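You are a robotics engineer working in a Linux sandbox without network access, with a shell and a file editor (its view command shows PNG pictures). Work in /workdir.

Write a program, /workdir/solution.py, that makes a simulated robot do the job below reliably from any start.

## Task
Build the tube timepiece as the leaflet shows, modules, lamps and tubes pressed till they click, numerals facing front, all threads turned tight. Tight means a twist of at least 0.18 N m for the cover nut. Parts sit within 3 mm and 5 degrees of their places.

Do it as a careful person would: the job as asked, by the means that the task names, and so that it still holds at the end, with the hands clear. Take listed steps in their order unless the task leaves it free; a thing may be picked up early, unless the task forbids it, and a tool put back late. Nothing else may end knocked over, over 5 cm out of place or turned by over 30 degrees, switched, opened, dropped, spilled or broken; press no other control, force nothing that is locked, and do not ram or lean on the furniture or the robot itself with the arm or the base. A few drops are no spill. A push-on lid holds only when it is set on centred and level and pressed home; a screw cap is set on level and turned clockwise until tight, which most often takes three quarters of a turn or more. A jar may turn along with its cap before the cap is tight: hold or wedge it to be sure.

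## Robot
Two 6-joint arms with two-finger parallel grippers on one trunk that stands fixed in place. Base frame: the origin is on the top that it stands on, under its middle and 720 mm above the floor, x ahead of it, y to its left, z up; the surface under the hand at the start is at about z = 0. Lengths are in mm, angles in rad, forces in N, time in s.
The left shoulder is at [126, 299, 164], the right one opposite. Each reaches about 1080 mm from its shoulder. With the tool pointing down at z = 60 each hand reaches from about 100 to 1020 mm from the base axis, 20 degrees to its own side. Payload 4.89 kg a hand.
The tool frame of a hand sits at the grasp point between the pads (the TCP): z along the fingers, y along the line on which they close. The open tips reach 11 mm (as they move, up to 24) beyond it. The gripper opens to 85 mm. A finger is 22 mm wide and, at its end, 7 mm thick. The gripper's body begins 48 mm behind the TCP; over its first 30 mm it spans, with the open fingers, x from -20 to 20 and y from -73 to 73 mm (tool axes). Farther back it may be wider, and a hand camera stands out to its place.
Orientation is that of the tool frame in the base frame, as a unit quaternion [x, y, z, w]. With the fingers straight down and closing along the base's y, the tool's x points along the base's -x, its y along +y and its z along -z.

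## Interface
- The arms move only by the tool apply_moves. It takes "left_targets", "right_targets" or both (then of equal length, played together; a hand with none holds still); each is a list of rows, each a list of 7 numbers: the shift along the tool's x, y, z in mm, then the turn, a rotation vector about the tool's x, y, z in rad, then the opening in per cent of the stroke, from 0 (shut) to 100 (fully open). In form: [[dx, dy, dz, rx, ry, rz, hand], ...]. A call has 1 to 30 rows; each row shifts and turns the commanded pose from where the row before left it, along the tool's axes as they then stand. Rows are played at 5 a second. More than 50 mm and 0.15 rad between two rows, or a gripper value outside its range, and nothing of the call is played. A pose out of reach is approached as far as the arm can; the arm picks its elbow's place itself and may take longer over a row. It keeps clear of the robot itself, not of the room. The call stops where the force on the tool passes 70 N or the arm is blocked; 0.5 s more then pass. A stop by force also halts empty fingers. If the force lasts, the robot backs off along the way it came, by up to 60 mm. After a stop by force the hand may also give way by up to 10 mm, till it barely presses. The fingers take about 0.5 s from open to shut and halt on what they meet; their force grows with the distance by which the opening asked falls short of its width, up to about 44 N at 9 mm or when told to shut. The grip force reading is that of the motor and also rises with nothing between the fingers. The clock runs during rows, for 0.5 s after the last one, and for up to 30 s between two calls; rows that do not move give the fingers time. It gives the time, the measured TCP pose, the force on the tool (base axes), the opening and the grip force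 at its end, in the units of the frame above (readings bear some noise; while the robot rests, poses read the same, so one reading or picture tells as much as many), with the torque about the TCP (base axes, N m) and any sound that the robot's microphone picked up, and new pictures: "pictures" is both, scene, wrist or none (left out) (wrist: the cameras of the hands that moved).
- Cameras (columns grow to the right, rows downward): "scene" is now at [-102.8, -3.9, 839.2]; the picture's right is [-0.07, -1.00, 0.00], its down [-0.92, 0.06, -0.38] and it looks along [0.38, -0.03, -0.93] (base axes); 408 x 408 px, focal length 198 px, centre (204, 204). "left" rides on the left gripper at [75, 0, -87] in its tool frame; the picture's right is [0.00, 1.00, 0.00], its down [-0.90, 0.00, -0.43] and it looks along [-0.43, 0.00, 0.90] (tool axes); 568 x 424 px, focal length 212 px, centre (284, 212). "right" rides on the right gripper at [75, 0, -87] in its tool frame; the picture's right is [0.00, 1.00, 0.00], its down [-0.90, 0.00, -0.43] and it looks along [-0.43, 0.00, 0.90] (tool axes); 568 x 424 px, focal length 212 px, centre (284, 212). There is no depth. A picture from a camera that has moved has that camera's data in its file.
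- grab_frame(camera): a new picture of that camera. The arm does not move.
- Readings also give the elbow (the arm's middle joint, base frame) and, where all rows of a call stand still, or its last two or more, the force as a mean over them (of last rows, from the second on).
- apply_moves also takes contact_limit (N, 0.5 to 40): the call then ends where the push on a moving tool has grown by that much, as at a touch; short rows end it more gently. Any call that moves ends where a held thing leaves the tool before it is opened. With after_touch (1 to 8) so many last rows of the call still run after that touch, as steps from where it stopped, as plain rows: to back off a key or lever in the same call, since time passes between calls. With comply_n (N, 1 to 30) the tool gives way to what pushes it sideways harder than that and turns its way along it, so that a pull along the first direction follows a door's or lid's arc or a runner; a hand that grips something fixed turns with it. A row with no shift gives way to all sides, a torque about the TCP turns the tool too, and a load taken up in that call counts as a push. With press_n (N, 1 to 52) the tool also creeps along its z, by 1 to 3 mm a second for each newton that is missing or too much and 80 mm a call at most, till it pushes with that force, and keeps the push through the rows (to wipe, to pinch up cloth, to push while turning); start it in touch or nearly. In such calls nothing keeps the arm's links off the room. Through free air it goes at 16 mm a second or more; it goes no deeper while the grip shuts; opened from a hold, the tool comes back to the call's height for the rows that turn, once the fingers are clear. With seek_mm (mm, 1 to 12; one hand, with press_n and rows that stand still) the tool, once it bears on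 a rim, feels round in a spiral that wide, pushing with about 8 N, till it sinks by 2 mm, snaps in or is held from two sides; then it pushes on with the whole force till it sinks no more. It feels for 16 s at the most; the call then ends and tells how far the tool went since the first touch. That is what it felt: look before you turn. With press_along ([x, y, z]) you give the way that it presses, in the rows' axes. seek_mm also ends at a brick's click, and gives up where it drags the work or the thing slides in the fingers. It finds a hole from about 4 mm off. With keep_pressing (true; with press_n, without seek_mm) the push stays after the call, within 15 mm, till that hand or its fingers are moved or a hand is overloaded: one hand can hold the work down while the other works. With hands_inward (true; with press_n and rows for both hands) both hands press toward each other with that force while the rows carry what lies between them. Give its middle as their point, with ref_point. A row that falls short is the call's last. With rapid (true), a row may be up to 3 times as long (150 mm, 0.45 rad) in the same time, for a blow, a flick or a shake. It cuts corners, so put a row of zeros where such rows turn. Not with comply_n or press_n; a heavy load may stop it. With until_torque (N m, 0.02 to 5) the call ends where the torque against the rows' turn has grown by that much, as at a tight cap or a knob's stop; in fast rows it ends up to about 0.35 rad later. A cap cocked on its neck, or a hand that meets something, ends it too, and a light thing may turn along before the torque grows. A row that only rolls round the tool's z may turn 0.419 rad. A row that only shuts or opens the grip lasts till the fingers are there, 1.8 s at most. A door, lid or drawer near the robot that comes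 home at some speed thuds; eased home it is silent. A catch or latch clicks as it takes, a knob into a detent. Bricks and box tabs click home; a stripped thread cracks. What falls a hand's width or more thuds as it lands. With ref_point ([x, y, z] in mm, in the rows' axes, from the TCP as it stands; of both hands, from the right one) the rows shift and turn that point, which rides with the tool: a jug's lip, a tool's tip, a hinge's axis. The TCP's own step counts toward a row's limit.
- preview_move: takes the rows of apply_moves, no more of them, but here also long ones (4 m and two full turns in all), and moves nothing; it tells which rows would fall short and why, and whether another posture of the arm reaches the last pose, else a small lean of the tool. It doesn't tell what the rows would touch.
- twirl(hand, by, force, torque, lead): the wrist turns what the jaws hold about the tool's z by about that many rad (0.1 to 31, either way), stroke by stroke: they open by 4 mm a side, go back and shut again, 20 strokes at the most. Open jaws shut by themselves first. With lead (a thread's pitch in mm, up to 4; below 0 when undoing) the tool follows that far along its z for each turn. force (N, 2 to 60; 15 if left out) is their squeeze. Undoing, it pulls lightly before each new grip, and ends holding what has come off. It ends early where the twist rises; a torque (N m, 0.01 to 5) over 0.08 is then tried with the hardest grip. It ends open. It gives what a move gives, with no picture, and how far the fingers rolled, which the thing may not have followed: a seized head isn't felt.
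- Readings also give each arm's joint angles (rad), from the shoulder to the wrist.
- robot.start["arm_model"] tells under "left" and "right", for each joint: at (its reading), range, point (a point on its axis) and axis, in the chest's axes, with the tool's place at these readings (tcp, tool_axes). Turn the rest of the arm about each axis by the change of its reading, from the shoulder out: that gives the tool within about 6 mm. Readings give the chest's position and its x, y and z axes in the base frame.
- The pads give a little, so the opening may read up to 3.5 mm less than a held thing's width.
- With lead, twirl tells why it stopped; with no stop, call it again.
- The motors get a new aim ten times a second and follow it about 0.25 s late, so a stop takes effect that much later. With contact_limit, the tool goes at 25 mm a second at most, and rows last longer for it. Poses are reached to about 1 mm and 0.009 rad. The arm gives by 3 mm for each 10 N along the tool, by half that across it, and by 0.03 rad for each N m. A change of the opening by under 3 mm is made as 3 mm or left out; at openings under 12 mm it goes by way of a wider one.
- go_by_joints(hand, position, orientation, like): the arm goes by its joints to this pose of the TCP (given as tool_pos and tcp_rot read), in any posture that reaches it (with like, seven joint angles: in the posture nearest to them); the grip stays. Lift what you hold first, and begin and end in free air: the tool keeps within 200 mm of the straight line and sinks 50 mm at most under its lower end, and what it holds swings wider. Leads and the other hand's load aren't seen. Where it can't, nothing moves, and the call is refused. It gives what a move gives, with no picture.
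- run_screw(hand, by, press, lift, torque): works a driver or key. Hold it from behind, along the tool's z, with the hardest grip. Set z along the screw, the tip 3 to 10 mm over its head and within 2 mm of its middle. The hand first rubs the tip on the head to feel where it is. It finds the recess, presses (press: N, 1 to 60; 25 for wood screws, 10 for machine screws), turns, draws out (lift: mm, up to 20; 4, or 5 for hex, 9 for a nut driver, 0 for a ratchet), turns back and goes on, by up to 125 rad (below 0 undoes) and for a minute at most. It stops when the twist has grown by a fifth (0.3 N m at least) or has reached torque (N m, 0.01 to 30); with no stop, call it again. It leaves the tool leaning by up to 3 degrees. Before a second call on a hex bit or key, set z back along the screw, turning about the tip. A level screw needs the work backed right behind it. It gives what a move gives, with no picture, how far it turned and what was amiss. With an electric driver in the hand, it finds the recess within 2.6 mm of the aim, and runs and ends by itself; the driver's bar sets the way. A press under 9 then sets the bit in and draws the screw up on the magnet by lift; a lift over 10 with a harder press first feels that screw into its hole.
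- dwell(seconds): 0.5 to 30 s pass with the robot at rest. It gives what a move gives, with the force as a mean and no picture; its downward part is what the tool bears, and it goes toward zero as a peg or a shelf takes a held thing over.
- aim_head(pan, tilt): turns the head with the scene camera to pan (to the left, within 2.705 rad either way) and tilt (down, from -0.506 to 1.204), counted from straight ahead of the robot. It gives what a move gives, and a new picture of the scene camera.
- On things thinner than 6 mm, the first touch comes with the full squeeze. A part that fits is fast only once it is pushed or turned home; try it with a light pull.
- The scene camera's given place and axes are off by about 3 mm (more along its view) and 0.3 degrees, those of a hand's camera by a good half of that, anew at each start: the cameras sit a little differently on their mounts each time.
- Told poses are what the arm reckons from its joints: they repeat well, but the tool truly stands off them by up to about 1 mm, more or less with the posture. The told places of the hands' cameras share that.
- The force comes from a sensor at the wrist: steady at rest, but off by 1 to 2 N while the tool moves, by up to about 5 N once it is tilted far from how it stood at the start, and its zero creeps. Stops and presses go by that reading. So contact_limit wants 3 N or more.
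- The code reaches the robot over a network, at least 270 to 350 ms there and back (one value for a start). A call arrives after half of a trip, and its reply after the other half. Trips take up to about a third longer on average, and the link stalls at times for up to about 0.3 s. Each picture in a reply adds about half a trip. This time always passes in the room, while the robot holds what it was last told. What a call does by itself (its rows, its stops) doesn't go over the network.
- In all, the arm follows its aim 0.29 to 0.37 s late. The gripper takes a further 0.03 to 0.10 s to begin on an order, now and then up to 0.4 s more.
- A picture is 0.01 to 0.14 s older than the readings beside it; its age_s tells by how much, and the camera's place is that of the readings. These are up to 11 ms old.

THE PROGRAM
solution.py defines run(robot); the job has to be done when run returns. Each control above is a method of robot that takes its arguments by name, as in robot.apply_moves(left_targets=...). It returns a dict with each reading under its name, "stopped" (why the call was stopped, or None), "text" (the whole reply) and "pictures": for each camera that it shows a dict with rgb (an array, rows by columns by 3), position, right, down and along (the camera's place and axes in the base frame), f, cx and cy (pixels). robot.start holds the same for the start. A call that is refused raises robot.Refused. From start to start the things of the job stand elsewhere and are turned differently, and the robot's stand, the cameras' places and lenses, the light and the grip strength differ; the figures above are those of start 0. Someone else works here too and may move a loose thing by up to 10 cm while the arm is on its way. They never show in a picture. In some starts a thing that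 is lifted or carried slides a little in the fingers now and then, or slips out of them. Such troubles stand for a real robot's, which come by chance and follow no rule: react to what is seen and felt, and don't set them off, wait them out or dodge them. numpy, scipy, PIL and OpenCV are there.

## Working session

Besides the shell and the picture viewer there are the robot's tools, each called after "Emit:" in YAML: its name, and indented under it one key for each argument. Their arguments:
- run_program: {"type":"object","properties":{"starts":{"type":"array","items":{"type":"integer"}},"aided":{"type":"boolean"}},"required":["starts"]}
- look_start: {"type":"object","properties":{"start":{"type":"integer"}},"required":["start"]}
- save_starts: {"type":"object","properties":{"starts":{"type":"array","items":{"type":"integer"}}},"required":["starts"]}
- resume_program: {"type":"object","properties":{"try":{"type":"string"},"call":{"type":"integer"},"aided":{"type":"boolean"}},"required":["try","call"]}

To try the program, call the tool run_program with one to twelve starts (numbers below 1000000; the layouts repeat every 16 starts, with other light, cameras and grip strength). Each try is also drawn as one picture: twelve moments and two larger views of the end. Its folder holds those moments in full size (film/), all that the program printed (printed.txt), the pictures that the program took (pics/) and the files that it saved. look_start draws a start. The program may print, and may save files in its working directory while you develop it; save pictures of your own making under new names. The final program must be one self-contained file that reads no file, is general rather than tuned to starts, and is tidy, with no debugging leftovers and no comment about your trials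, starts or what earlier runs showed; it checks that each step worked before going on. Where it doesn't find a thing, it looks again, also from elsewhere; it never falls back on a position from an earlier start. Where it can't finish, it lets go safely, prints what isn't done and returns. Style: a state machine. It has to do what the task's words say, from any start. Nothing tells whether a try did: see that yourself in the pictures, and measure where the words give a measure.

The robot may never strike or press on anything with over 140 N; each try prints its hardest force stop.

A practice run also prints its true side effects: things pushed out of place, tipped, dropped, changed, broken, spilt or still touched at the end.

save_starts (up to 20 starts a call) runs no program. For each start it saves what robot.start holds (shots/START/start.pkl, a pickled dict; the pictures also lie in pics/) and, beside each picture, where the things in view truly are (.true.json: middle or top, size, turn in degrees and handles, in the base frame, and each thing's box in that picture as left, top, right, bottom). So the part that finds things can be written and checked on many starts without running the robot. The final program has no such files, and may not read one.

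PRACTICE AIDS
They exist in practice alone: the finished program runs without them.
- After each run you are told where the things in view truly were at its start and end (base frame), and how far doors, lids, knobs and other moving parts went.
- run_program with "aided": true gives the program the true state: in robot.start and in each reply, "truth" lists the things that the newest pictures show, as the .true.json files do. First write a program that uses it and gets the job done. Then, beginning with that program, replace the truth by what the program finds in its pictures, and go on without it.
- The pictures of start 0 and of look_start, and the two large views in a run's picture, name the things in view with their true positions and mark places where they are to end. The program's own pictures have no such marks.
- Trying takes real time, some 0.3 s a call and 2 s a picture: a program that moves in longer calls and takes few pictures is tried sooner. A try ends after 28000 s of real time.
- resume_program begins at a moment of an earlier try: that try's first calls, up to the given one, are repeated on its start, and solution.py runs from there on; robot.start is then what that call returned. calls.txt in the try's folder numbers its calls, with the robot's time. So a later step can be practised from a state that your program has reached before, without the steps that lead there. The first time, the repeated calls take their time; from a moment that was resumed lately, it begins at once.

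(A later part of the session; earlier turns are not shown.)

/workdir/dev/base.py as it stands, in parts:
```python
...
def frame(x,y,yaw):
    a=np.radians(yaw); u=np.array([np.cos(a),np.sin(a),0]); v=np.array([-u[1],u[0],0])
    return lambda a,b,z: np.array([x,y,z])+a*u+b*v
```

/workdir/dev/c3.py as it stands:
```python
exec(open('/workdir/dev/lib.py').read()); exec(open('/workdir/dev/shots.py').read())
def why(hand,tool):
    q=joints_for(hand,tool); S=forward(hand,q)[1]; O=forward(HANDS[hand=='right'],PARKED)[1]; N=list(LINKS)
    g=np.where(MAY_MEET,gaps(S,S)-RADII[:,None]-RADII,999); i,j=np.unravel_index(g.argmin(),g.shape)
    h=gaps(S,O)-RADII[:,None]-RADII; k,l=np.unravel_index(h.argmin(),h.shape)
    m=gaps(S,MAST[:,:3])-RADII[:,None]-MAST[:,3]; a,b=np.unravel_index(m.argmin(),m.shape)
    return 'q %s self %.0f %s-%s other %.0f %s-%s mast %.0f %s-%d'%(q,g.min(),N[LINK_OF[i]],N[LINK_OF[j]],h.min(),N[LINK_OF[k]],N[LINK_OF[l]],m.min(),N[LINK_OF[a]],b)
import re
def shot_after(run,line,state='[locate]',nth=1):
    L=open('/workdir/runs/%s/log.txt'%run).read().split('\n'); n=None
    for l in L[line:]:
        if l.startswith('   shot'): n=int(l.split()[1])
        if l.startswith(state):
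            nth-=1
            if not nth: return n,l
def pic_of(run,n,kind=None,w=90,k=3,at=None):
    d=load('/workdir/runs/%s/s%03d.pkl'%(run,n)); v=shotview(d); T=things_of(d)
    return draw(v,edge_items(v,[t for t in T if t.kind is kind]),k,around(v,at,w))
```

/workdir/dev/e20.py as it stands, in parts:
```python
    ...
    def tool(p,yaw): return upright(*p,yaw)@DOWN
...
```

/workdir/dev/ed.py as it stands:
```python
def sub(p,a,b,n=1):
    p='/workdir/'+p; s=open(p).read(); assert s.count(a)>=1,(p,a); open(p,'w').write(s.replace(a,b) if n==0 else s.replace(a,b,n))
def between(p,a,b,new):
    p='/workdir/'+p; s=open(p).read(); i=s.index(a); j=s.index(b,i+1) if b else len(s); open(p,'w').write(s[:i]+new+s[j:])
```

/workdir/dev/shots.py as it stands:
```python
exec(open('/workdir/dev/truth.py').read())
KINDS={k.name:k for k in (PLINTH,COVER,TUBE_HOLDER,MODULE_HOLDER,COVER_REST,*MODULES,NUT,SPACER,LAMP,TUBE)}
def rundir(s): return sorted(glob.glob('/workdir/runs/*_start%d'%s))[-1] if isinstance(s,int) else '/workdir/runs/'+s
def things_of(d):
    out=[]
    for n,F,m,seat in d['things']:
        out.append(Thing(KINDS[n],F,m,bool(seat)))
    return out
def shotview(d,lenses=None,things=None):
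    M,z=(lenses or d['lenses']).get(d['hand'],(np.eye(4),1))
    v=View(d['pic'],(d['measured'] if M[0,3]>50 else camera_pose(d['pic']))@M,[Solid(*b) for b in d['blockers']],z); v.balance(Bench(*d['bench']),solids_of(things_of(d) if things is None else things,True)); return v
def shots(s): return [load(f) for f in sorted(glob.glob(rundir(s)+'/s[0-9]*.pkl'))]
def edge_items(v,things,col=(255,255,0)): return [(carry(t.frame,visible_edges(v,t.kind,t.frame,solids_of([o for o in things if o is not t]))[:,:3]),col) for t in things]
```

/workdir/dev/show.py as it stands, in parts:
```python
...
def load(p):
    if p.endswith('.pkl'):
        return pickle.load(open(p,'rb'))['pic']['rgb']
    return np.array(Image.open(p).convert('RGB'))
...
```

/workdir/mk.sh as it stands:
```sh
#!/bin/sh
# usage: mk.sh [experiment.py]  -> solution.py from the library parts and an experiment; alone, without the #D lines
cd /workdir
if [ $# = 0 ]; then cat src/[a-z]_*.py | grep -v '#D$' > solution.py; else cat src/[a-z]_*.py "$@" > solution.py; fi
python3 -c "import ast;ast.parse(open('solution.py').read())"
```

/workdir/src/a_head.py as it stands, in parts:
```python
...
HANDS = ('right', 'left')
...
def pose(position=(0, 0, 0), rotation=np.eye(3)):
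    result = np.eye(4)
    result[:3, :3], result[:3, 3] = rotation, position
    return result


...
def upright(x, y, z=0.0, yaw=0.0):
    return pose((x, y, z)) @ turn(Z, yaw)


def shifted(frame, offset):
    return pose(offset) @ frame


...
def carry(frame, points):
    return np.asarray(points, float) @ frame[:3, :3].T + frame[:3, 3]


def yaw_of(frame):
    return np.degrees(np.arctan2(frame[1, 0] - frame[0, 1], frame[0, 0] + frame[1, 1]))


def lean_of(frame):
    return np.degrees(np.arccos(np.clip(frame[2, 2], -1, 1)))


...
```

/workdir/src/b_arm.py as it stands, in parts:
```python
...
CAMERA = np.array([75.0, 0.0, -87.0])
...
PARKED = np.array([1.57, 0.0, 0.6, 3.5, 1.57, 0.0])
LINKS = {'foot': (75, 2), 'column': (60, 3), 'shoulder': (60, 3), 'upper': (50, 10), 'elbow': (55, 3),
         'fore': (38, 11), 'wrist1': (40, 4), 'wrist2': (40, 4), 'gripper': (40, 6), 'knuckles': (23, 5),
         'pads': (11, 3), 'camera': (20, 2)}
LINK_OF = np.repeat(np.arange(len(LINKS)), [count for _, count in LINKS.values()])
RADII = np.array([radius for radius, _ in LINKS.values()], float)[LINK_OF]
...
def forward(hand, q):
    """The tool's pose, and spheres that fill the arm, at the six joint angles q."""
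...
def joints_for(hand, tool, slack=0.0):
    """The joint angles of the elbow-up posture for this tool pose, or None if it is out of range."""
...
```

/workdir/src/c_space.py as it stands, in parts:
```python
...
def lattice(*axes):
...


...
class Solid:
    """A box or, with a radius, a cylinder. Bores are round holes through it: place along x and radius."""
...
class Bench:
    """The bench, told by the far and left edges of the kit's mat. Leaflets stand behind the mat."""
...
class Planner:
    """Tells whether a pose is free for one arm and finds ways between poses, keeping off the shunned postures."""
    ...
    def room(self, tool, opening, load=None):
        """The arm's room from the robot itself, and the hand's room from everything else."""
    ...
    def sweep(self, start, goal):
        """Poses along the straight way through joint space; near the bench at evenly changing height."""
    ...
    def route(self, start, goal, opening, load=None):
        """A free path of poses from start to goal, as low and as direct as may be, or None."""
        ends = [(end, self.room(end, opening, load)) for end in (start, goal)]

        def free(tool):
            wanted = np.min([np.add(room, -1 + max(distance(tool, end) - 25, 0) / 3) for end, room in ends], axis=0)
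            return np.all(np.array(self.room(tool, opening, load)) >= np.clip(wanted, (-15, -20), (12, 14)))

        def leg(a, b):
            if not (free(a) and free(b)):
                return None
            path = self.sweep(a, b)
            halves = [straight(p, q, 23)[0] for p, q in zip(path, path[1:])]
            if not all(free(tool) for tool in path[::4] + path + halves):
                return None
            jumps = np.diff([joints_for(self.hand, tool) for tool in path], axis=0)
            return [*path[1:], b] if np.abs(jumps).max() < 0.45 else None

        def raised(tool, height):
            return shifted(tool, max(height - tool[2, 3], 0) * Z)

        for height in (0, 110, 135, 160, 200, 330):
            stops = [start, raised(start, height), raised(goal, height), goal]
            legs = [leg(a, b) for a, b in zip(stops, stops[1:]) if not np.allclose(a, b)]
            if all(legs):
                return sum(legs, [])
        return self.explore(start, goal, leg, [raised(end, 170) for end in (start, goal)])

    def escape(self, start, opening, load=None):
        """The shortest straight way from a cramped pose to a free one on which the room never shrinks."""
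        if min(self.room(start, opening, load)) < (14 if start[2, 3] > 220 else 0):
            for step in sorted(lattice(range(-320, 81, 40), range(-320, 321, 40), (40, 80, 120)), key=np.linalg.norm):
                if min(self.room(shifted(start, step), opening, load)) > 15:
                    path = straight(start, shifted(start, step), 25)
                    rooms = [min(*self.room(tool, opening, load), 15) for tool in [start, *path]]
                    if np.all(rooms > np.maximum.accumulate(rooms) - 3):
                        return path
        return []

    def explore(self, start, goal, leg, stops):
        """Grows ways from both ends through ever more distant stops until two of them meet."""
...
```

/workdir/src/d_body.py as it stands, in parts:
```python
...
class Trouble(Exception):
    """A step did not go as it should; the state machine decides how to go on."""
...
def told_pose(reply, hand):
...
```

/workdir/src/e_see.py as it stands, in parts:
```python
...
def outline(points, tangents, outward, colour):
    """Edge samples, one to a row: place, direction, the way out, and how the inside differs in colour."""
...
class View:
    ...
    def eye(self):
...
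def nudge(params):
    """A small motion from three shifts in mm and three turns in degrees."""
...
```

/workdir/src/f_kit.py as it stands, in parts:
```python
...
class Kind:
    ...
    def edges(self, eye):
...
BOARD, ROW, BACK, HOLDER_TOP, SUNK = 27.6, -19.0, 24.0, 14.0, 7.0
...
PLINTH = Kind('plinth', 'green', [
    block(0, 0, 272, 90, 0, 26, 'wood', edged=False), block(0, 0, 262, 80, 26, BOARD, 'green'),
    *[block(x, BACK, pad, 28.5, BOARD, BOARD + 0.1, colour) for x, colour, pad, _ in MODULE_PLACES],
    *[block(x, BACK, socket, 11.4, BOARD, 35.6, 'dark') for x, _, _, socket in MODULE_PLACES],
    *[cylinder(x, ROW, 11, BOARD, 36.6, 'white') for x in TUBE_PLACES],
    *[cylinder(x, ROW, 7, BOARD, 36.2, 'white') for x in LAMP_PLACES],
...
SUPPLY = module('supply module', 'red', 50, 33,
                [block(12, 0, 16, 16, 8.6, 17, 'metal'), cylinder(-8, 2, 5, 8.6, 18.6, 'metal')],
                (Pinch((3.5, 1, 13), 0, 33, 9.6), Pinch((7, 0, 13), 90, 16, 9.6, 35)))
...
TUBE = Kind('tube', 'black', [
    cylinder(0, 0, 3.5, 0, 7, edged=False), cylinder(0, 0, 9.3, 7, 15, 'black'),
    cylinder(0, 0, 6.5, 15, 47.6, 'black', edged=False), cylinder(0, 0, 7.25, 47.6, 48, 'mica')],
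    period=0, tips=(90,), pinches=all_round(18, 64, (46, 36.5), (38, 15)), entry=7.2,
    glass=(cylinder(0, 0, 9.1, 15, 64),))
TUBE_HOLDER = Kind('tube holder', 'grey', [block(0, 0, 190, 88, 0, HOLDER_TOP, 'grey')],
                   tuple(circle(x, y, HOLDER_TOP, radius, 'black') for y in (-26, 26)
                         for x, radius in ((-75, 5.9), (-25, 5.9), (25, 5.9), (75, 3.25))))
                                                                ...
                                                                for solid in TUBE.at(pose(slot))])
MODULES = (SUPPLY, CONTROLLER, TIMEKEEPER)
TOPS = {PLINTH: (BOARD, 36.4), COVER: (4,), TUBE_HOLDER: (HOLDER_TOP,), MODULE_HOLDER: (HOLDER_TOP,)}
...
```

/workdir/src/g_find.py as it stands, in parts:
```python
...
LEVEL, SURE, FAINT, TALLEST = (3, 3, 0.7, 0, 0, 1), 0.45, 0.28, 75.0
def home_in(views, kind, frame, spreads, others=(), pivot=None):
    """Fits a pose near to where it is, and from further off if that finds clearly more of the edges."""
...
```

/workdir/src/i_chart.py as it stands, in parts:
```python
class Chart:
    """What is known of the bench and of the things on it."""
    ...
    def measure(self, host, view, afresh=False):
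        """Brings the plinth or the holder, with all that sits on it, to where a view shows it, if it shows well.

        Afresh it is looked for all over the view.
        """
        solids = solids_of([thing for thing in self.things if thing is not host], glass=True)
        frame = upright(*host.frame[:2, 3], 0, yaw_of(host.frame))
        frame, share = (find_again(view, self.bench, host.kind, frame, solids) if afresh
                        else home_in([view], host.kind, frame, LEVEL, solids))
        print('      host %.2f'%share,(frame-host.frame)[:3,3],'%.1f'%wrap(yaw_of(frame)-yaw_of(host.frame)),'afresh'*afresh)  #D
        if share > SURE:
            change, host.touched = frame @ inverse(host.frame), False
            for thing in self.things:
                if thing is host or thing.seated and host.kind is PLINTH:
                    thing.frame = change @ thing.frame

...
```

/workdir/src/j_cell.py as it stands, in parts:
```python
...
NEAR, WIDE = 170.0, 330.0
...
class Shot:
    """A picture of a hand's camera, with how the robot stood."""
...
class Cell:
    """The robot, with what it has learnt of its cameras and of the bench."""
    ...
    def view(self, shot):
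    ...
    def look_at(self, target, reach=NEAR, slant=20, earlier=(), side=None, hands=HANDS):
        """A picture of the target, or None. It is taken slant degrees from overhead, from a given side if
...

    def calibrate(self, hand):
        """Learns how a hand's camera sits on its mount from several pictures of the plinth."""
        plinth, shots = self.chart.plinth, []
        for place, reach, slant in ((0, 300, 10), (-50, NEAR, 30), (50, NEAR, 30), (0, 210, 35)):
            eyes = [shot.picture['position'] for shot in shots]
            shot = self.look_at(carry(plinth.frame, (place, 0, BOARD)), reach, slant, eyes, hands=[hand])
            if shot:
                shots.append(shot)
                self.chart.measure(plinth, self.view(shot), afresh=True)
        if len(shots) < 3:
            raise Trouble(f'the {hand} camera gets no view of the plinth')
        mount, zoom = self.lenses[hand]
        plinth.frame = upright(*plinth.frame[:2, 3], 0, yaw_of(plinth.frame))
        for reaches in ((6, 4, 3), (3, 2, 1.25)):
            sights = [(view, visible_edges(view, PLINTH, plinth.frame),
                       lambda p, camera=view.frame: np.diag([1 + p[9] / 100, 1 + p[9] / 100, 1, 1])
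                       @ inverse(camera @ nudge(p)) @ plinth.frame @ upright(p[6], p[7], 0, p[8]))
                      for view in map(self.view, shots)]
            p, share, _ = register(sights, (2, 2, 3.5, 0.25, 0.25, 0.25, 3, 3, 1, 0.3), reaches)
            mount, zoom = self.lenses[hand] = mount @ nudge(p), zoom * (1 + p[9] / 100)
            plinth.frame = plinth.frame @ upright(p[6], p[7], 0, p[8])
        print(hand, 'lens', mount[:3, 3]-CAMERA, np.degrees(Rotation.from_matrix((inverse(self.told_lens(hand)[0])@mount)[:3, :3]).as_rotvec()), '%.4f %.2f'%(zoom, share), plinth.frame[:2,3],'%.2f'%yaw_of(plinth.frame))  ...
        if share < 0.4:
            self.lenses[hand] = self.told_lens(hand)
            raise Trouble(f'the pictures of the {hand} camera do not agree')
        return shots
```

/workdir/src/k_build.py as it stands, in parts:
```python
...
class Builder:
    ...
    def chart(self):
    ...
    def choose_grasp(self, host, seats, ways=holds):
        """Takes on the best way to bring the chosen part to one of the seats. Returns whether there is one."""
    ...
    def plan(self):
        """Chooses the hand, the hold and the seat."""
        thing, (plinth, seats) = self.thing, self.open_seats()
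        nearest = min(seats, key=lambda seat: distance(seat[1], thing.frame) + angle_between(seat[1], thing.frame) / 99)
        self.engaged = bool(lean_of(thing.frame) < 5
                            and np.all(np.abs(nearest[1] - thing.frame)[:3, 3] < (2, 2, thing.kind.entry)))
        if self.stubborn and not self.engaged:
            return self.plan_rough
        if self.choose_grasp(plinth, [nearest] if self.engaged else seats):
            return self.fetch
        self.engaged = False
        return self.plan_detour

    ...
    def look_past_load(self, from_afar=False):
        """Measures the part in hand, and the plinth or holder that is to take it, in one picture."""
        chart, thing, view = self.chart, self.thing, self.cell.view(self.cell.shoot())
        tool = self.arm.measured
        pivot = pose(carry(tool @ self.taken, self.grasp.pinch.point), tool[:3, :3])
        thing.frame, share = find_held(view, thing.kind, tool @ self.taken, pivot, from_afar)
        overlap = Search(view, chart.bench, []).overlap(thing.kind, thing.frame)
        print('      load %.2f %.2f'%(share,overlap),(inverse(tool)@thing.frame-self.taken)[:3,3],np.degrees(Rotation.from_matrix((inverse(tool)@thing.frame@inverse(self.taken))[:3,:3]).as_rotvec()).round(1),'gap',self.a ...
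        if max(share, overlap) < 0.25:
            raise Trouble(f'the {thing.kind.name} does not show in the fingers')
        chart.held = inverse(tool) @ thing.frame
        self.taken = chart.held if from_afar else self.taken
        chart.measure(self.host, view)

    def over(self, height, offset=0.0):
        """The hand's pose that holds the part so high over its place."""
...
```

```bash
cd /workdir && cp -r src bak/c13 && cat dev/ed.py && python3 - <<'EOF'
exec(open('/workdir/dev/ed.py').read())
between('src/j_cell.py','    def calibrate(self, hand):','        for reaches in ((6, 4, 3), (3, 2, 1.25)):','''    def calibrate(self, hand):
        """Learns how a hand's camera sits on its mount from several pictures of the plinth."""
        plinth, shots, places = self.chart.plinth, [], []
        for place, reach, slant in ((0, 300, 10), (-50, NEAR, 30), (50, NEAR, 30), (0, 210, 35)):
            eyes = [shot.picture['position'] for shot in shots]
            if shot := self.look_at(carry(plinth.frame, (place, 0, BOARD)), reach, slant, eyes, hands=[hand]):
                plinth.touched = True
                self.chart.measure(plinth, self.view(shot), afresh=True)
                if not plinth.touched:
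                    shots.append(shot)
                    places.append(plinth.frame[:2, 3])
        if len(shots) < 3:
            raise Trouble(f'the {hand} camera gets no view of the plinth')
        self.fit_lens(hand, shots, places)
        return shots

    def fit_lens(self, hand, shots, places):
        """Shifts the camera so that the places at which it sees the plinth agree, then fits it to all the edges."""
        plinth, (mount, zoom) = self.chart.plinth, self.lenses[hand]
        terms = np.vstack([np.hstack([np.eye(2), -shot.tool[:2, :2]]) for shot in shots] + [0.3 * np.eye(4)[2:]])
        x, y, *shift = np.linalg.lstsq(terms, np.append(places, (0, 0)), rcond=None)[0]
        mount, zoom = self.lenses[hand] = shifted(mount, (*shift, 0)), zoom
        plinth.frame = upright(x, y, 0, yaw_of(plinth.frame))
''')
sub('src/j_cell.py','''            raise Trouble(f'the pictures of the {hand} camera do not agree')
        return shots''','''            raise Trouble(f'the pictures of the {hand} camera do not agree')''')
EOF
sed -n '/def calibrate/,$p' src/j_cell.py | cut -c1-150; ls runs/*/s003.pkl | wc -l
```

```text
def sub(p,a,b,n=1):
    p='/workdir/'+p; s=open(p).read(); assert s.count(a)>=1,(p,a); open(p,'w').write(s.replace(a,b) if n==0 else s.replace(a,b,n))
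def between(p,a,b,new):
    p='/workdir/'+p; s=open(p).read(); i=s.index(a); j=s.index(b,i+1) if b else len(s); open(p,'w').write(s[:i]+new+s[j:])
    def calibrate(self, hand):
        """Learns how a hand's camera sits on its mount from several pictures of the plinth."""
        plinth, shots, places = self.chart.plinth, [], []
        for place, reach, slant in ((0, 300, 10), (-50, NEAR, 30), (50, NEAR, 30), (0, 210, 35)):
            eyes = [shot.picture['position'] for shot in shots]
            if shot := self.look_at(carry(plinth.frame, (place, 0, BOARD)), reach, slant, eyes, hands=[hand]):
                plinth.touched = True
                self.chart.measure(plinth, self.view(shot), afresh=True)
                if not plinth.touched:
                    shots.append(shot)
                    places.append(plinth.frame[:2, 3])
        if len(shots) < 3:
            raise Trouble(f'the {hand} camera gets no view of the plinth')
        self.fit_lens(hand, shots, places)
        return shots

    def fit_lens(self, hand, shots, places):
        """Shifts the camera so that the places at which it sees the plinth agree, then fits it to all the edges."""
        plinth, (mount, zoom) = self.chart.plinth, self.lenses[hand]
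        terms = np.vstack([np.hstack([np.eye(2), -shot.tool[:2, :2]]) for shot in shots] + [0.3 * np.eye(4)[2:]])
        x, y, *shift = np.linalg.lstsq(terms, np.append(places, (0, 0)), rcond=None)[0]
        mount, zoom = self.lenses[hand] = shifted(mount, (*shift, 0)), zoom
        plinth.frame = upright(x, y, 0, yaw_of(plinth.frame))
        for reaches in ((6, 4, 3), (3, 2, 1.25)):
            sights = [(view, visible_edges(view, PLINTH, plinth.frame),
                       lambda p, camera=view.frame: np.diag([1 + p[9] / 100, 1 + p[9] / 100, 1, 1])
                       @ inverse(camera @ nudge(p)) @ plinth.frame @ upright(p[6], p[7], 0, p[8]))
                      for view in map(self.view, shots)]
            p, share, _ = register(sights, (2, 2, 3.5, 0.25, 0.25, 0.25, 3, 3, 1, 0.3), reaches)
            mount, zoom = self.lenses[hand] = mount @ nudge(p), zoom * (1 + p[9] / 100)
            plinth.frame = plinth.frame @ upright(p[6], p[7], 0, p[8])
        print(hand, 'lens', mount[:3, 3]-CAMERA, np.degrees(Rotation.from_matrix((inverse(self.told_lens(hand)[0])@mount)[:3, :3]).as_rotvec()), '%.4f
        if share < 0.4:
            self.lenses[hand] = self.told_lens(hand)
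            raise Trouble(f'the pictures of the {hand} camera do not agree')
45
```

```bash
cd /workdir && cat > dev/t11.py <<'EOF'
exec(open('/workdir/dev/c3.py').read())
import builtins
out=[]
def print(*a,**k): pass
rng=np.random.default_rng(1)
runs=[r for r in sorted(glob.glob('/workdir/runs/05[12]_*')) if os.path.exists(r+'/s009.pkl')]
for r in runs:
    D=[load(r+'/s%03d.pkl'%n) for n in range(12)]
    for hand in HANDS:
        ds=[d for d in D if d['hand']==hand][:4]
        res=[]
        for trial in range(3):
            c=Cell.__new__(Cell); c.chart=Chart(Bench(*ds[0]['bench'])); c.chart.things=things_of(ds[0])[:1]
            M=ds[0]['lenses'][hand][0]
            if trial: M=M@nudge(rng.normal(size=6)*(2.5,2.5,2.5,.15,.15,.15))
            c.lenses={hand:(M,1.0)}; c.told_lens=lambda h,M=M:(M,1.0)
            shots=[Shot(hand,d['pic'],d['measured'],[Solid(*b) for b in d['blockers']]) for d in ds]; places=[]
            for s in shots: c.chart.measure(c.chart.plinth,c.view(s),afresh=True); places.append(c.chart.plinth.frame[:2,3])
            try: c.fit_lens(hand,shots,places)
            except Trouble: res.append(np.full(4,99.)); continue
            res.append(np.append(c.lenses[hand][0][:3,3]-CAMERA,yaw_of(c.chart.plinth.frame)))
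        builtins.print(r[14:],hand[0],res[0],'| dev',np.abs(res[1]-res[0]).max().round(1),np.abs(res[2]-res[0]).max().round(1),flush=True)
EOF
timeout 560 python3 dev/t11.py | awk '{print}' | cut -c1-90
```

```text
051_start100 r [-0.12 -1.9   1.76 60.14] | dev 0.0 0.0
051_start100 l [ 0.74  0.4  -1.61 59.56] | dev 0.0 0.0
051_start101 r [ 0.57 -2.4  -0.33  6.65] | dev 0.0 0.0
051_start101 l [ 1.49  2.08 -1.78  6.49] | dev 0.0 0.0
051_start103 r [  1.09   0.65  -0.35 -40.44] | dev 0.0 0.0
051_start103 l [ -0.18   1.51   3.43 -40.21] | dev 0.0 0.0
051_start104 r [ -0.01  -1.54   2.34 101.7 ] | dev 0.0 0.0
051_start104 l [  1.57  -0.75   1.66 101.77] | dev 0.0 0.0
051_start105 r [-0.55 -1.67  1.89 63.1 ] | dev 0.0 0.0
051_start105 l [ 0.57 -0.12 -2.6  62.82] | dev 0.0 0.0
051_start106 r [0.25 1.41 1.09 7.38] | dev 0.0 0.0
051_start106 l [-0.19  0.62  1.    7.55] | dev 0.0 0.0
051_start107 r [ 0.56  0.22  0.95 77.21] | dev 0.0 0.0
051_start107 l [-1.01  0.28 -0.15 77.42] | dev 0.0 0.0
051_start110 r [  0.03  -0.25   1.3  -49.13] | dev 0.0 0.0
051_start110 l [  0.7    1.1    0.47 -49.51] | dev 0.0 0.0
051_start111 r [ -0.13   1.13  -3.08 -74.1 ] | dev 0.0 0.0
051_start111 l [  2.26  -0.36  -3.27 -73.53] | dev 0.0 0.0
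051_start96 r [   0.      0.11    3.95 -123.77] | dev 0.0 0.0
051_start96 l [  -3.12    1.63    2.17 -124.13] | dev 0.0 0.0
051_start98 r [ -0.61   0.2    3.36 -34.31] | dev 0.0 0.0
051_start98 l [  1.63   0.34  -0.92 -34.29] | dev 0.0 0.0
051_start99 r [  1.33   0.99   2.92 112.  ] | dev 0.0 0.0
051_start99 l [ -0.44   0.82   5.62 112.46] | dev 0.0 0.0
052_start100 r [-0.72 -1.44  2.14 59.96] | dev 0.0 0.0
052_start100 l [ 0.76  0.4  -2.24 59.71] | dev 0.0 0.0
052_start102 r [  -1.52    0.23    3.18 -105.11] | dev 0.0 0.0
052_start102 l [  -0.85   -1.76    2.79 -105.17] | dev 0.0 0.0
052_start104 r [  0.78  -2.11   2.24 101.82] | dev 0.0 0.0
052_start104 l [  1.57  -0.55   0.88 101.65] | dev 0.0 0.0
052_start106 r [0.03 1.77 1.43 7.24] | dev 0.0 0.0
052_start106 l [-0.66  1.11  0.99  7.27] | dev 0.0 0.0
052_start108 r [ -1.86  -1.91   1.06 -85.48] | dev 0.0 0.0
052_start108 l [  0.64  -0.99  -2.41 -85.63] | dev 0.0 0.0
052_start109 r [ 0.69 -0.1  -0.6  76.02] | dev 0.0 0.0
052_start109 l [ 2.33 -2.94 -1.97 76.01] | dev 0.0 0.0
052_start111 r [  0.57   1.26  -3.77 -74.09] | dev 0.0 0.0
052_start111 l [  0.5   -0.11  -1.74 -73.54] | dev 0.0 0.0
052_start114 r [  0.44  -0.44  -1.74 -34.11] | dev 0.0 0.0
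052_start114 l [ -0.65   0.57  -0.82 -34.14] | dev 0.0 0.0
052_start96 r [   1.11    0.57    2.87 -123.91] | dev 0.0 0.0
052_start96 l [  -3.02    2.01    2.33 -124.29] | dev 0.0 0.0
052_start97 r [  1.38  -1.69   1.76 123.17] | dev 0.0 0.0
052_start97 l [ -0.29   2.41   0.22 123.02] | dev 0.0 0.0
052_start98 r [ -1.25  -0.35   4.11 -34.09] | dev 0.0 0.0
052_start98 l [  1.78   0.05  -0.49 -34.24] | dev 0.0 0.0
```

```bash
cd /workdir && python3 - <<'EOF'
exec(open('/workdir/dev/ed.py').read())
sub('src/f_kit.py','''MODULES = (SUPPLY''','''HOLDER_HOLES = replace(TUBE_HOLDER, solids=[replace(solid, edged=False) for solid in TUBE_HOLDER.solids])
MODULES = (SUPPLY''')
sub('src/i_chart.py','''        Afresh it is looked for all over the view.
        """''','''        Afresh it is looked for all over the view. Else the holder goes by its holes, as shadows blur its outline.
        """''')
sub('src/i_chart.py','''                        else home_in([view], host.kind, frame, LEVEL, solids))''','''                        else home_in([view], PLINTH if host.kind is PLINTH else HOLDER_HOLES, frame, LEVEL, solids))''')
sub('src/k_build.py','''        chart.measure(self.host, view)

''','''        if from_afar or self.seat is not None:
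            chart.measure(self.host, view)

''')
sub('src/k_build.py','''        if self.choose_grasp(plinth, [nearest] if self.engaged else seats):
            return self.fetch''','''        unread = thing.kind is TUBE and lean_of(thing.frame) > 5
        if not unread and self.choose_grasp(plinth, [nearest] if self.engaged else seats):
            return self.fetch''')
EOF
cat dev/t5.py; (time timeout 560 python3 dev/t5.py) 2>&1 | tail -20 | cut -c1-160
```

```text
exec(open('/workdir/dev/c3.py').read())
import time
from multiprocessing import Pool
def one(a):
    s,k=a; rng=np.random.default_rng(s*100+k); S=load('/workdir/shots/%d/start.pkl'%s); out=[]
    T={h:pose((*np.add(S[h+'_tool_pos'][:2],rng.normal(size=2)*15*(k>0)),rng.choice([rng.uniform(243,290),rng.uniform(243,355)]) if k else S[h+'_tool_pos'][2]),told_pose(S,h)[:3,:3]) for h in HANDS}
    B=Bench(*np.add(BENCH[s%16],rng.uniform(-5,5,2)))
    for h in HANDS:
        o=PARKED if h!=HANDS[0] else joints_for(HANDS[1],T[HANDS[1]])
        if o is None: continue
        P=Planner(h,o,B,[],75); t0=time.time(); e=P.escape(T[h],85); r=P.route([T[h],*e][-1],forward(h,PARKED)[0],85)
        if r is None or time.time()-t0>3: out.append((s,k,h,T[h][:3,3].round(),np.round(P.room(T[h],85)),len(e),r is not None,round(time.time()-t0,1)))
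    return out
if __name__=='__main__':
    A=[(s,k) for s in list(range(16))+[96,112]+list(range(200,240)) for k in range(10)]
    with Pool(2) as p:
        for o in p.map(one,A,5):
            for x in o: print(*x)
    print(len(A))
6 2 left [303. 795. 267.] [  54. -164.] 9 False 5.6
6 3 left [298. 759. 250.] [  54. -128.] 7 True 4.2
6 5 left [296. 799. 266.] [  54. -168.] 9 True 5.8
6 6 left [319. 763. 276.] [  54. -132.] 7 False 6.3
6 7 left [338. 781. 243.] [  54. -153.] 9 True 3.5
6 8 left [325. 773. 354.] [  54. -140.] 7 False 4.8
6 9 left [307. 788. 270.] [  54. -155.] 9 True 3.5
214 6 left [296. 786. 276.] [  54. -151.] 9 True 3.6
214 7 left [310. 801. 243.] [  54. -166.] 9 False 3.7
214 8 left [300. 774. 243.] [  54. -140.] 7 False 5.0
580

real	2m24.191s
user	4m44.049s
sys	0m0.549s
```

```bash
cd /workdir && cat > dev/t12.py <<'EOF'
exec(open('/workdir/dev/c3.py').read())
import time
S=load('/workdir/shots/6/start.pkl'); print(BENCH[6], S['left_tool_pos'], PARKED)
for p in ([303,795,267],[325,773,354],[310,801,243]):
    T=pose(p,told_pose(S,'left')[:3,:3]); P=Planner('left',PARKED,Bench(*BENCH[6]),[],75)
    e=P.escape(T,85); a=e[-1]; print(a[:3,3],np.round(P.room(a,85)),joints_for('left',a))
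    G=forward('left',PARKED)[0]
    print([tuple(np.round(P.room(t,85)).astype(int)) for t in P.sweep(a,G)[:14:2]])
    print([P.route(a,G,85) is not None for _ in range(5)])
EOF
python3 dev/t12.py | sed 's/np.int64//g'
```

```text
(390, 474) [308.0, 784.5, 361.6] [1.57 0.   0.6  3.5  1.57 0.  ]
[263. 595. 307.] [54. 35.] [-1.24 -0.65  2.1   1.45  1.57 -1.23]
[((54), (35)), ((54), (2)), ((54), (-31)), ((54), (-37)), ((54), (-6)), ((54), (34)), ((54), (83))]
[True, True, True, True, True]
[285. 613. 394.] [54. 15.] [-1.18 -0.53  1.83  1.3   1.57 -1.18]
[((54), (15)), ((54), (-22)), ((54), (-56)), ((54), (-38)), ((54), (-3)), ((54), (41)), ((54), (66))]
[False, True, False, False, True]
[270. 601. 283.] [54. 29.] [-1.22 -0.63  2.16  1.53  1.57 -1.22]
[((54), (29)), ((54), (-6)), ((54), (-39)), ((54), (-43)), ((54), (-13)), ((54), (27)), ((54), (72))]
[False, False, False, True, True]
```

```bash
cd /workdir && python3 - <<'EOF'
exec(open('/workdir/dev/ed.py').read())
sub('src/c_space.py','''        return self.explore(start, goal, leg, [raised(end, 170) for end in (start, goal)])''','''        inward = raised(shifted(start, -0.4 * start[1, 3] * Y), 330)
        return self.explore(start, goal, leg, [inward, raised(start, 170), raised(goal, 170)])''')
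EOF
python3 dev/t12.py | sed 's/np.int64//g' | grep True; (time timeout 560 python3 dev/t5.py) 2>&1 | tail -20 | cut -c1-160
```

```text
[True, True, True, True, True]
[True, False, False, False, True]
[False, False, False, True, True]
6 1 left [284. 802. 278.] [  54. -172.] 9 False 3.3
6 3 left [298. 759. 250.] [  54. -128.] 7 True 3.9
6 6 left [319. 763. 276.] [  54. -132.] 7 False 3.5
6 7 left [338. 781. 243.] [  54. -153.] 9 True 3.6
6 8 left [325. 773. 354.] [  54. -140.] 7 False 3.5
6 9 left [307. 788. 270.] [  54. -155.] 9 True 3.6
214 1 left [323. 766. 333.] [  54. -136.] 8 True 3.6
214 7 left [310. 801. 243.] [  54. -166.] 9 False 3.7
580

real	2m14.489s
user	4m25.203s
sys	0m0.515s
```

```bash
cd /workdir && cat > dev/t12.py <<'EOF'
exec(open('/workdir/dev/c3.py').read())
S=load('/workdir/shots/6/start.pkl')
T=pose([325,773,354],told_pose(S,'left')[:3,:3]); P=Planner('left',PARKED,Bench(*BENCH[6]),[],75)
a=P.escape(T,85)[-1]; G=forward('left',PARKED)[0]; N=list(LINKS)
for b in (a,shifted(a,-0.4*a[1,3]*Y),shifted(a,-0.7*a[1,3]*Y),shifted(a,-a[1,3]*Y)):
  print('from',b[:3,3],joints_for('left',b))
  for t in P.sweep(b,G)[:16:3]:
    q=joints_for('left',t); Sp=forward('left',q)[1]; i=np.argmax(Sp[:,1]+RADII)
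    print('  ',t[:3,3].round(),np.round(P.room(t,85)),N[LINK_OF[i]],Sp[i].round())
EOF
python3 dev/t12.py | sed 's/np.int64//g'; sed -n 1,85p src/b_arm.py
```

```text
from [285. 613. 394.] [-1.18 -0.53  1.83  1.3   1.57 -1.18]
   [285. 613. 394.] [54. 15.] knuckles [285. 663. 444.]
   [351. 612. 448.] [ 54. -33.] knuckles [350. 652. 506.]
   [419. 585. 510.] [ 54. -38.] knuckles [413. 616. 573.]
   [478. 532. 580.] [54. 18.] knuckles [464. 558. 644.]
   [520. 457. 654.] [54. 66.] wrist1 [236. 503. 739.]
   [536. 367. 732.] [ 54. 102.] wrist1 [254. 467. 762.]
from [285.  367.8 394. ] [-0.39 -0.7   1.89  1.19  1.57 -0.39]
   [285. 368. 394.] [ 54. 114.] wrist1 [136. 465. 636.]
   [346. 342. 470.] [ 54. 114.] foot [ 60. 420.   0.]
   [390. 290. 559.] [ 54. 114.] foot [ 60. 420.   0.]
   [407. 221. 658.] [ 54. 114.] foot [ 60. 420.   0.]
   [389. 150. 761.] [ 54. 114.] fore [-109.  477.  550.]
   [338.  89. 863.] [ 54. 114.] elbow [-83. 477. 561.]
from [285.  183.9 394. ] [ 0.39 -0.45  1.79  1.34  1.57  0.39]
   [285. 184. 394.] [ 54. 114.] fore [-114.  483.  547.]
   [323. 116. 478.] [ 54. 114.] fore [-87. 496. 555.]
   [331.  46. 581.] [ 54. 114.] elbow [-72. 487. 563.]
   [306. -12. 695.] [ 54. 114.] elbow [-48. 489. 570.]
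   [252. -48. 813.] [ 54. 114.] elbow [-26. 487. 576.]
   [179. -51. 925.] [ 54. 114.] elbow [ -6. 479. 581.]
from [285.   0. 394.] [ 0.79 -0.08  1.52  1.45  1.57  0.8 ]
   [285.   0. 394.] [ 54. 114.] foot [ 60. 420.   0.]
   [292. -71. 475.] [ 54. 114.] foot [ 60. 420.   0.]
   [ 276. -128.  575.] [ 54. 114.] foot [ 60. 420.   0.]
   [ 238. -163.  688.] [ 54. 114.] foot [ 60. 420.   0.]
   [ 184. -169.  805.] [  4. 114.] foot [ 60. 420.   0.]
   [ 120. -141.  918.] [-30. -99.] foot [ 60. 420.   0.]


# ---------------------------------------------------------------- the arms' geometry

SHOULDER = np.array([60.0, -420.0, 164.0])
CAMERA = np.array([75.0, 0.0, -87.0])
MIRROR = {'right': np.diag([1.0, 1, 1, 1]), 'left': np.diag([1.0, -1, 1, 1])}
JOINT_LOW = np.array([-2.9, -1.55, 0.25, -1.05, 0.3, -3.0])
JOINT_HIGH = np.array([2.9, 1.85, 2.76, 4.6, 2.84, 3.0])
PARKED = np.array([1.57, 0.0, 0.6, 3.5, 1.57, 0.0])
LINKS = {'foot': (75, 2), 'column': (60, 3), 'shoulder': (60, 3), 'upper': (50, 10), 'elbow': (55, 3),
         'fore': (38, 11), 'wrist1': (40, 4), 'wrist2': (40, 4), 'gripper': (40, 6), 'knuckles': (23, 5),
         'pads': (11, 3), 'camera': (20, 2)}
LINK_OF = np.repeat(np.arange(len(LINKS)), [count for _, count in LINKS.values()])
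RADII = np.array([radius for radius, _ in LINKS.values()], float)[LINK_OF]
WIDER = RADII + np.array([0, 0, 6, 12, 18, 0, 0, 0, 0, 0, 0, 0])[LINK_OF]
ALONG = np.concatenate([np.linspace(0, 1, count) for _, count in LINKS.values()])[:, None]
MAY_MEET = np.array([5, 5, 5, 6, 8, 8, 99, 99, 99, 99, 99, 99])[LINK_OF][:, None] <= LINK_OF
MAST = np.vstack([[[0, 0, 0, 45], [0, 0, 40, 45], [-110, 0, 840, 70]],
                  np.linspace([-50, 0, 90, 20], [-130, 0, 800, 20], 24)])


def forward(hand, q):
    """The tool's pose, and spheres that fill the arm, at the six joint angles q."""
    ahead = np.array([np.cos(q[0]), np.sin(q[0]), 0])
    side = np.array([-ahead[1], ahead[0], 0])
    pitch = q[1] + q[2] - q[3] + np.pi / 2
    upper, fore, wrist, level = (np.sin(a) * ahead + np.cos(a) * Z
                                 for a in (q[1], q[1] + q[2], pitch, pitch + np.pi / 2))
    shoulder = SHOULDER + 138 * side
    elbow = shoulder + 425 * upper - 131 * side
    first = elbow + 392 * fore
    second = first + 127 * side
    third = second + 100 * wrist
    z = level * np.sin(q[4]) + side * np.cos(q[4])
    x = (side * np.sin(q[4]) - level * np.cos(q[4])) * np.sin(q[5]) - wrist * np.cos(q[5])
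    y = (side * np.sin(q[4]) - level * np.cos(q[4])) * np.cos(q[5]) + wrist * np.sin(q[5])
    tcp = third + 242 * z
    ends = np.array([
        (SHOULDER - 164 * Z, SHOULDER - 100 * Z), (SHOULDER - 100 * Z, SHOULDER + 20 * Z),
        (shoulder - 100 * side, shoulder + 20 * side), (shoulder, shoulder + 400 * upper),
        (elbow + 20 * side, elbow + 140 * side), (elbow, first), (first - 20 * side, second),
        (second - 20 * wrist, third), (third - 20 * z, tcp - 85 * z),
        (tcp - 50 * (z + y), tcp - 50 * (z - y)), (tcp + 10 * z - 18 * y, tcp + 10 * z + 18 * y),
        (tcp + 80 * x - 100 * z - 10 * y, tcp + 80 * x - 100 * z + 10 * y)])[LINK_OF]
    mirror = MIRROR[hand]
    spheres = (ends[:, 0] + ALONG * (ends[:, 1] - ends[:, 0])) @ mirror[:3, :3]
    return mirror @ pose(tcp, np.column_stack([x, y, z])) @ mirror, spheres


def joints_for(hand, tool, slack=0.0):
    """The joint angles of the elbow-up posture for this tool pose, or None if it is out of range."""
    tool = MIRROR[hand] @ tool @ MIRROR[hand]
    x, z = tool[:3, 0], tool[:3, 2]
    third = tool[:3, 3] - 242 * z - SHOULDER
    radius = np.hypot(third[0], third[1])
    if radius < 150:
        return None
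    heading = wrap(np.arctan2(third[1], third[0]) - np.arcsin(134 / radius), 2 * np.pi)
    ahead = np.array([np.cos(heading), np.sin(heading), 0])
    side = np.array([-ahead[1], ahead[0], 0])
    swing = np.arccos(np.clip(z @ side, -1, 1))
    pitch = np.arctan2(z @ ahead, z[2]) - np.pi / 2
    wrist = np.sin(pitch) * ahead + np.cos(pitch) * Z
    level = np.cos(pitch) * ahead - np.sin(pitch) * Z
    first = third - 100 * wrist
    cosine = ((first @ ahead) ** 2 + first[2] ** 2 - 425 ** 2 - 392 ** 2) / (2 * 425 * 392)
    if abs(cosine) > 1:
        return None
    bend = np.arccos(cosine)
    lift = np.arctan2(first @ ahead, first[2]) - np.arctan2(392 * np.sin(bend), 425 + 392 * cosine)
    roll = np.arctan2(x @ (side * np.sin(swing) - level * np.cos(swing)), -x @ wrist)
    q = np.array([heading, lift, bend, (lift + bend + np.pi / 2 - pitch + 1.3) % (2 * np.pi) - 1.3, swing, roll])
    return q if np.all((q >= JOINT_LOW - slack) & (q <= JOINT_HIGH + slack)) else None


def gaps(a, b):
    return np.sqrt(np.maximum((a * a).sum(1)[:, None] + (b * b).sum(1) - 2 * a @ b.T, 0))


def self_clearance(spheres, others):
    """How much room an arm has beyond what the robot keeps from itself."""
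    return min((gaps(spheres, spheres) - WIDER[:, None] - RADII)[MAY_MEET].min() - 30,
               (gaps(spheres, others) - RADII[:, None] - RADII).min() - 35,
               (gaps(spheres, MAST[:, :3]) - WIDER[:, None] - MAST[:, 3]).min() - 26)
```

```bash
cd /workdir && python3 - <<'EOF'
exec(open('/workdir/dev/ed.py').read())
sub('src/c_space.py','''raised(shifted(start, -0.4 * start[1, 3] * Y), 330)''','''raised(shifted(start, start[:3, 3] * (-0.25, -0.4, 0)), 330)''')
EOF
sed -i 's/A=\[(s,k) for s in .*/A=[(s,k) for s in (6,214,230,13,112,2,15) for k in range(30)]/' dev/t5.py; (time timeout 560 python3 dev/t5.py) 2>&1 | tail -20 | cut -c1-160
```

```text
6 15 left [294. 789. 260.] [  54. -157.] 9 False 4.3
6 18 left [324. 762. 278.] [  54. -129.] 7 False 4.9
6 23 left [323. 774. 246.] [  54. -143.] 7 False 3.5
6 25 left [306. 770. 300.] [  54. -143.] 7 False 3.5
6 26 left [311. 786. 246.] [  54. -150.] 9 False 4.4
214 1 left [323. 766. 333.] [  54. -136.] 8 True 3.9
214 4 left [316. 777. 268.] [  54. -148.] 9 True 3.1
214 7 left [310. 801. 243.] [  54. -166.] 9 True 3.3
214 8 left [300. 774. 243.] [  54. -140.] 7 False 3.4
214 13 left [302. 801. 248.] [  54. -175.] 9 False 3.8
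214 14 left [320. 768. 343.] [  54. -138.] 7 False 4.5
214 15 left [298. 759. 251.] [  54. -129.] 7 False 3.5
214 23 left [304. 797. 254.] [  54. -166.] 9 False 3.2
214 27 left [282. 780. 247.] [  54. -147.] 9 True 3.1
214 28 left [311. 781. 290.] [  54. -154.] 9 False 3.4
210

real	1m58.078s
user	3m54.163s
sys	0m0.209s
```

```bash
cd /workdir && cat > dev/t12.py <<'EOF'
exec(open('/workdir/dev/c3.py').read())
S=load('/workdir/shots/6/start.pkl')
T=pose([306,770,300],told_pose(S,'left')[:3,:3]); P=Planner('left',PARKED,Bench(*BENCH[6]),[],75)
a=P.escape(T,85)[-1]; G=forward('left',PARKED)[0]; N=list(LINKS)
for k in ((-.25,-.4,0),(-.25,-.25,0),(0,-.4,0)):
  b=shifted(a,a[:3,3]*k); print(a[:3,3],b[:3,3],joints_for('left',b))
  if joints_for('left',b) is None: continue
  print([tuple(np.round(P.room(t,85)).astype(int)) for t in P.sweep(a,b)])
  print([tuple(np.round(P.room(t,85)).astype(int)) for t in P.sweep(b,G)[::3]])
EOF
python3 dev/t12.py | sed 's/np.int64//g; s/[()]//g'
```

```text
[266. 610. 340.] [199.5 366.  340. ] None
[266. 610. 340.] [199.5 457.5 340. ] None
[266. 610. 340.] [266. 366. 340.] [-0.43 -0.81  2.06  1.25  1.57 -0.42]
[54, 20, 54, 16, 53, 23, 22, 53, 8, 95, 20, 110, 54, 114]
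[54, 114, 54, 114, 54, 114, 54, 114, 54, 114, 54, 114, 54, 114, 54, 114, 54, 114, 53, 114, 48, 114]
```

```bash
cd /workdir && python3 - <<'EOF'
exec(open('/workdir/dev/ed.py').read())
between('src/c_space.py','        inward = raised(','\n    def escape','''        return self.explore(start, goal, leg, [raised(end, 170) for end in (start, goal)])
''')
sub('src/c_space.py','''        if min(self.room(start, opening, load)) < (14 if start[2, 3] > 220 else 0):
            for step in sorted(lattice(range(-320, 81, 40), range(-320, 321, 40), (40, 80, 120)), key=np.linalg.norm):
                if min(self.room(shifted(start, step), opening, load)) > 15:''','''        own, things = self.room(start, opening, load)
        if min(own, things) < (14 if start[2, 3] > 220 else 0):
            for step in sorted(lattice(range(-320, 81, 40), range(-320, 321, 40), (40, 80, 120)), key=np.linalg.norm):
                if np.all(np.greater(self.room(shifted(start, step), opening, load), (15, max(15, -things - 50)))):''')
EOF
(time timeout 560 python3 dev/t5.py) 2>&1 | tail -20 | cut -c1-160
```

```text
214 3 left [294. 776. 289.] [  54. -146.] 0 False 1.3
214 5 left [293. 784. 333.] [  54. -157.] 0 False 1.5
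214 6 left [296. 786. 276.] [  54. -151.] 0 False 1.4
214 7 left [310. 801. 243.] [  54. -166.] 0 False 1.3
214 9 left [324. 793. 255.] [  54. -161.] 0 False 1.4
214 10 left [287. 791. 267.] [  54. -164.] 0 False 1.4
214 11 left [305. 803. 251.] [  54. -175.] 0 False 1.4
214 12 left [325. 795. 307.] [  54. -166.] 0 False 1.5
214 13 left [302. 801. 248.] [  54. -175.] 0 False 1.3
214 16 left [323. 790. 312.] [  54. -155.] 0 False 1.4
214 19 left [295. 790. 301.] [  54. -156.] 0 False 1.5
214 22 left [304. 782. 279.] [  54. -153.] 0 False 1.4
214 23 left [304. 797. 254.] [  54. -166.] 0 False 1.4
214 24 left [293. 798. 285.] [  54. -171.] 0 False 1.4
214 25 left [329. 776. 259.] [  54. -148.] 0 False 1.5
210

real	1m11.956s
user	2m22.001s
sys	0m0.251s
```

```bash
cd /workdir && sed -i 's/(15, max(15, -things - 50))/(15, max(15, -things \/ 3))/' src/c_space.py && (time timeout 560 python3 dev/t5.py) 2>&1 | tail -20 | cut -c1-160
```

```text
6 6 left [319. 763. 276.] [  54. -132.] 9 True 3.2
6 25 left [306. 770. 300.] [  54. -143.] 9 True 3.3
214 25 left [329. 776. 259.] [  54. -148.] 10 False 5.4
210

real	1m19.935s
user	2m37.488s
sys	0m0.242s
```

```bash
cd /workdir && ./mk.sh dev/x_dbg.py && df -h /workdir | tail -1 && du -sh runs
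```

```text
/dev/vda        252G  6.2G   76G   8% /
4.5G	runs
```

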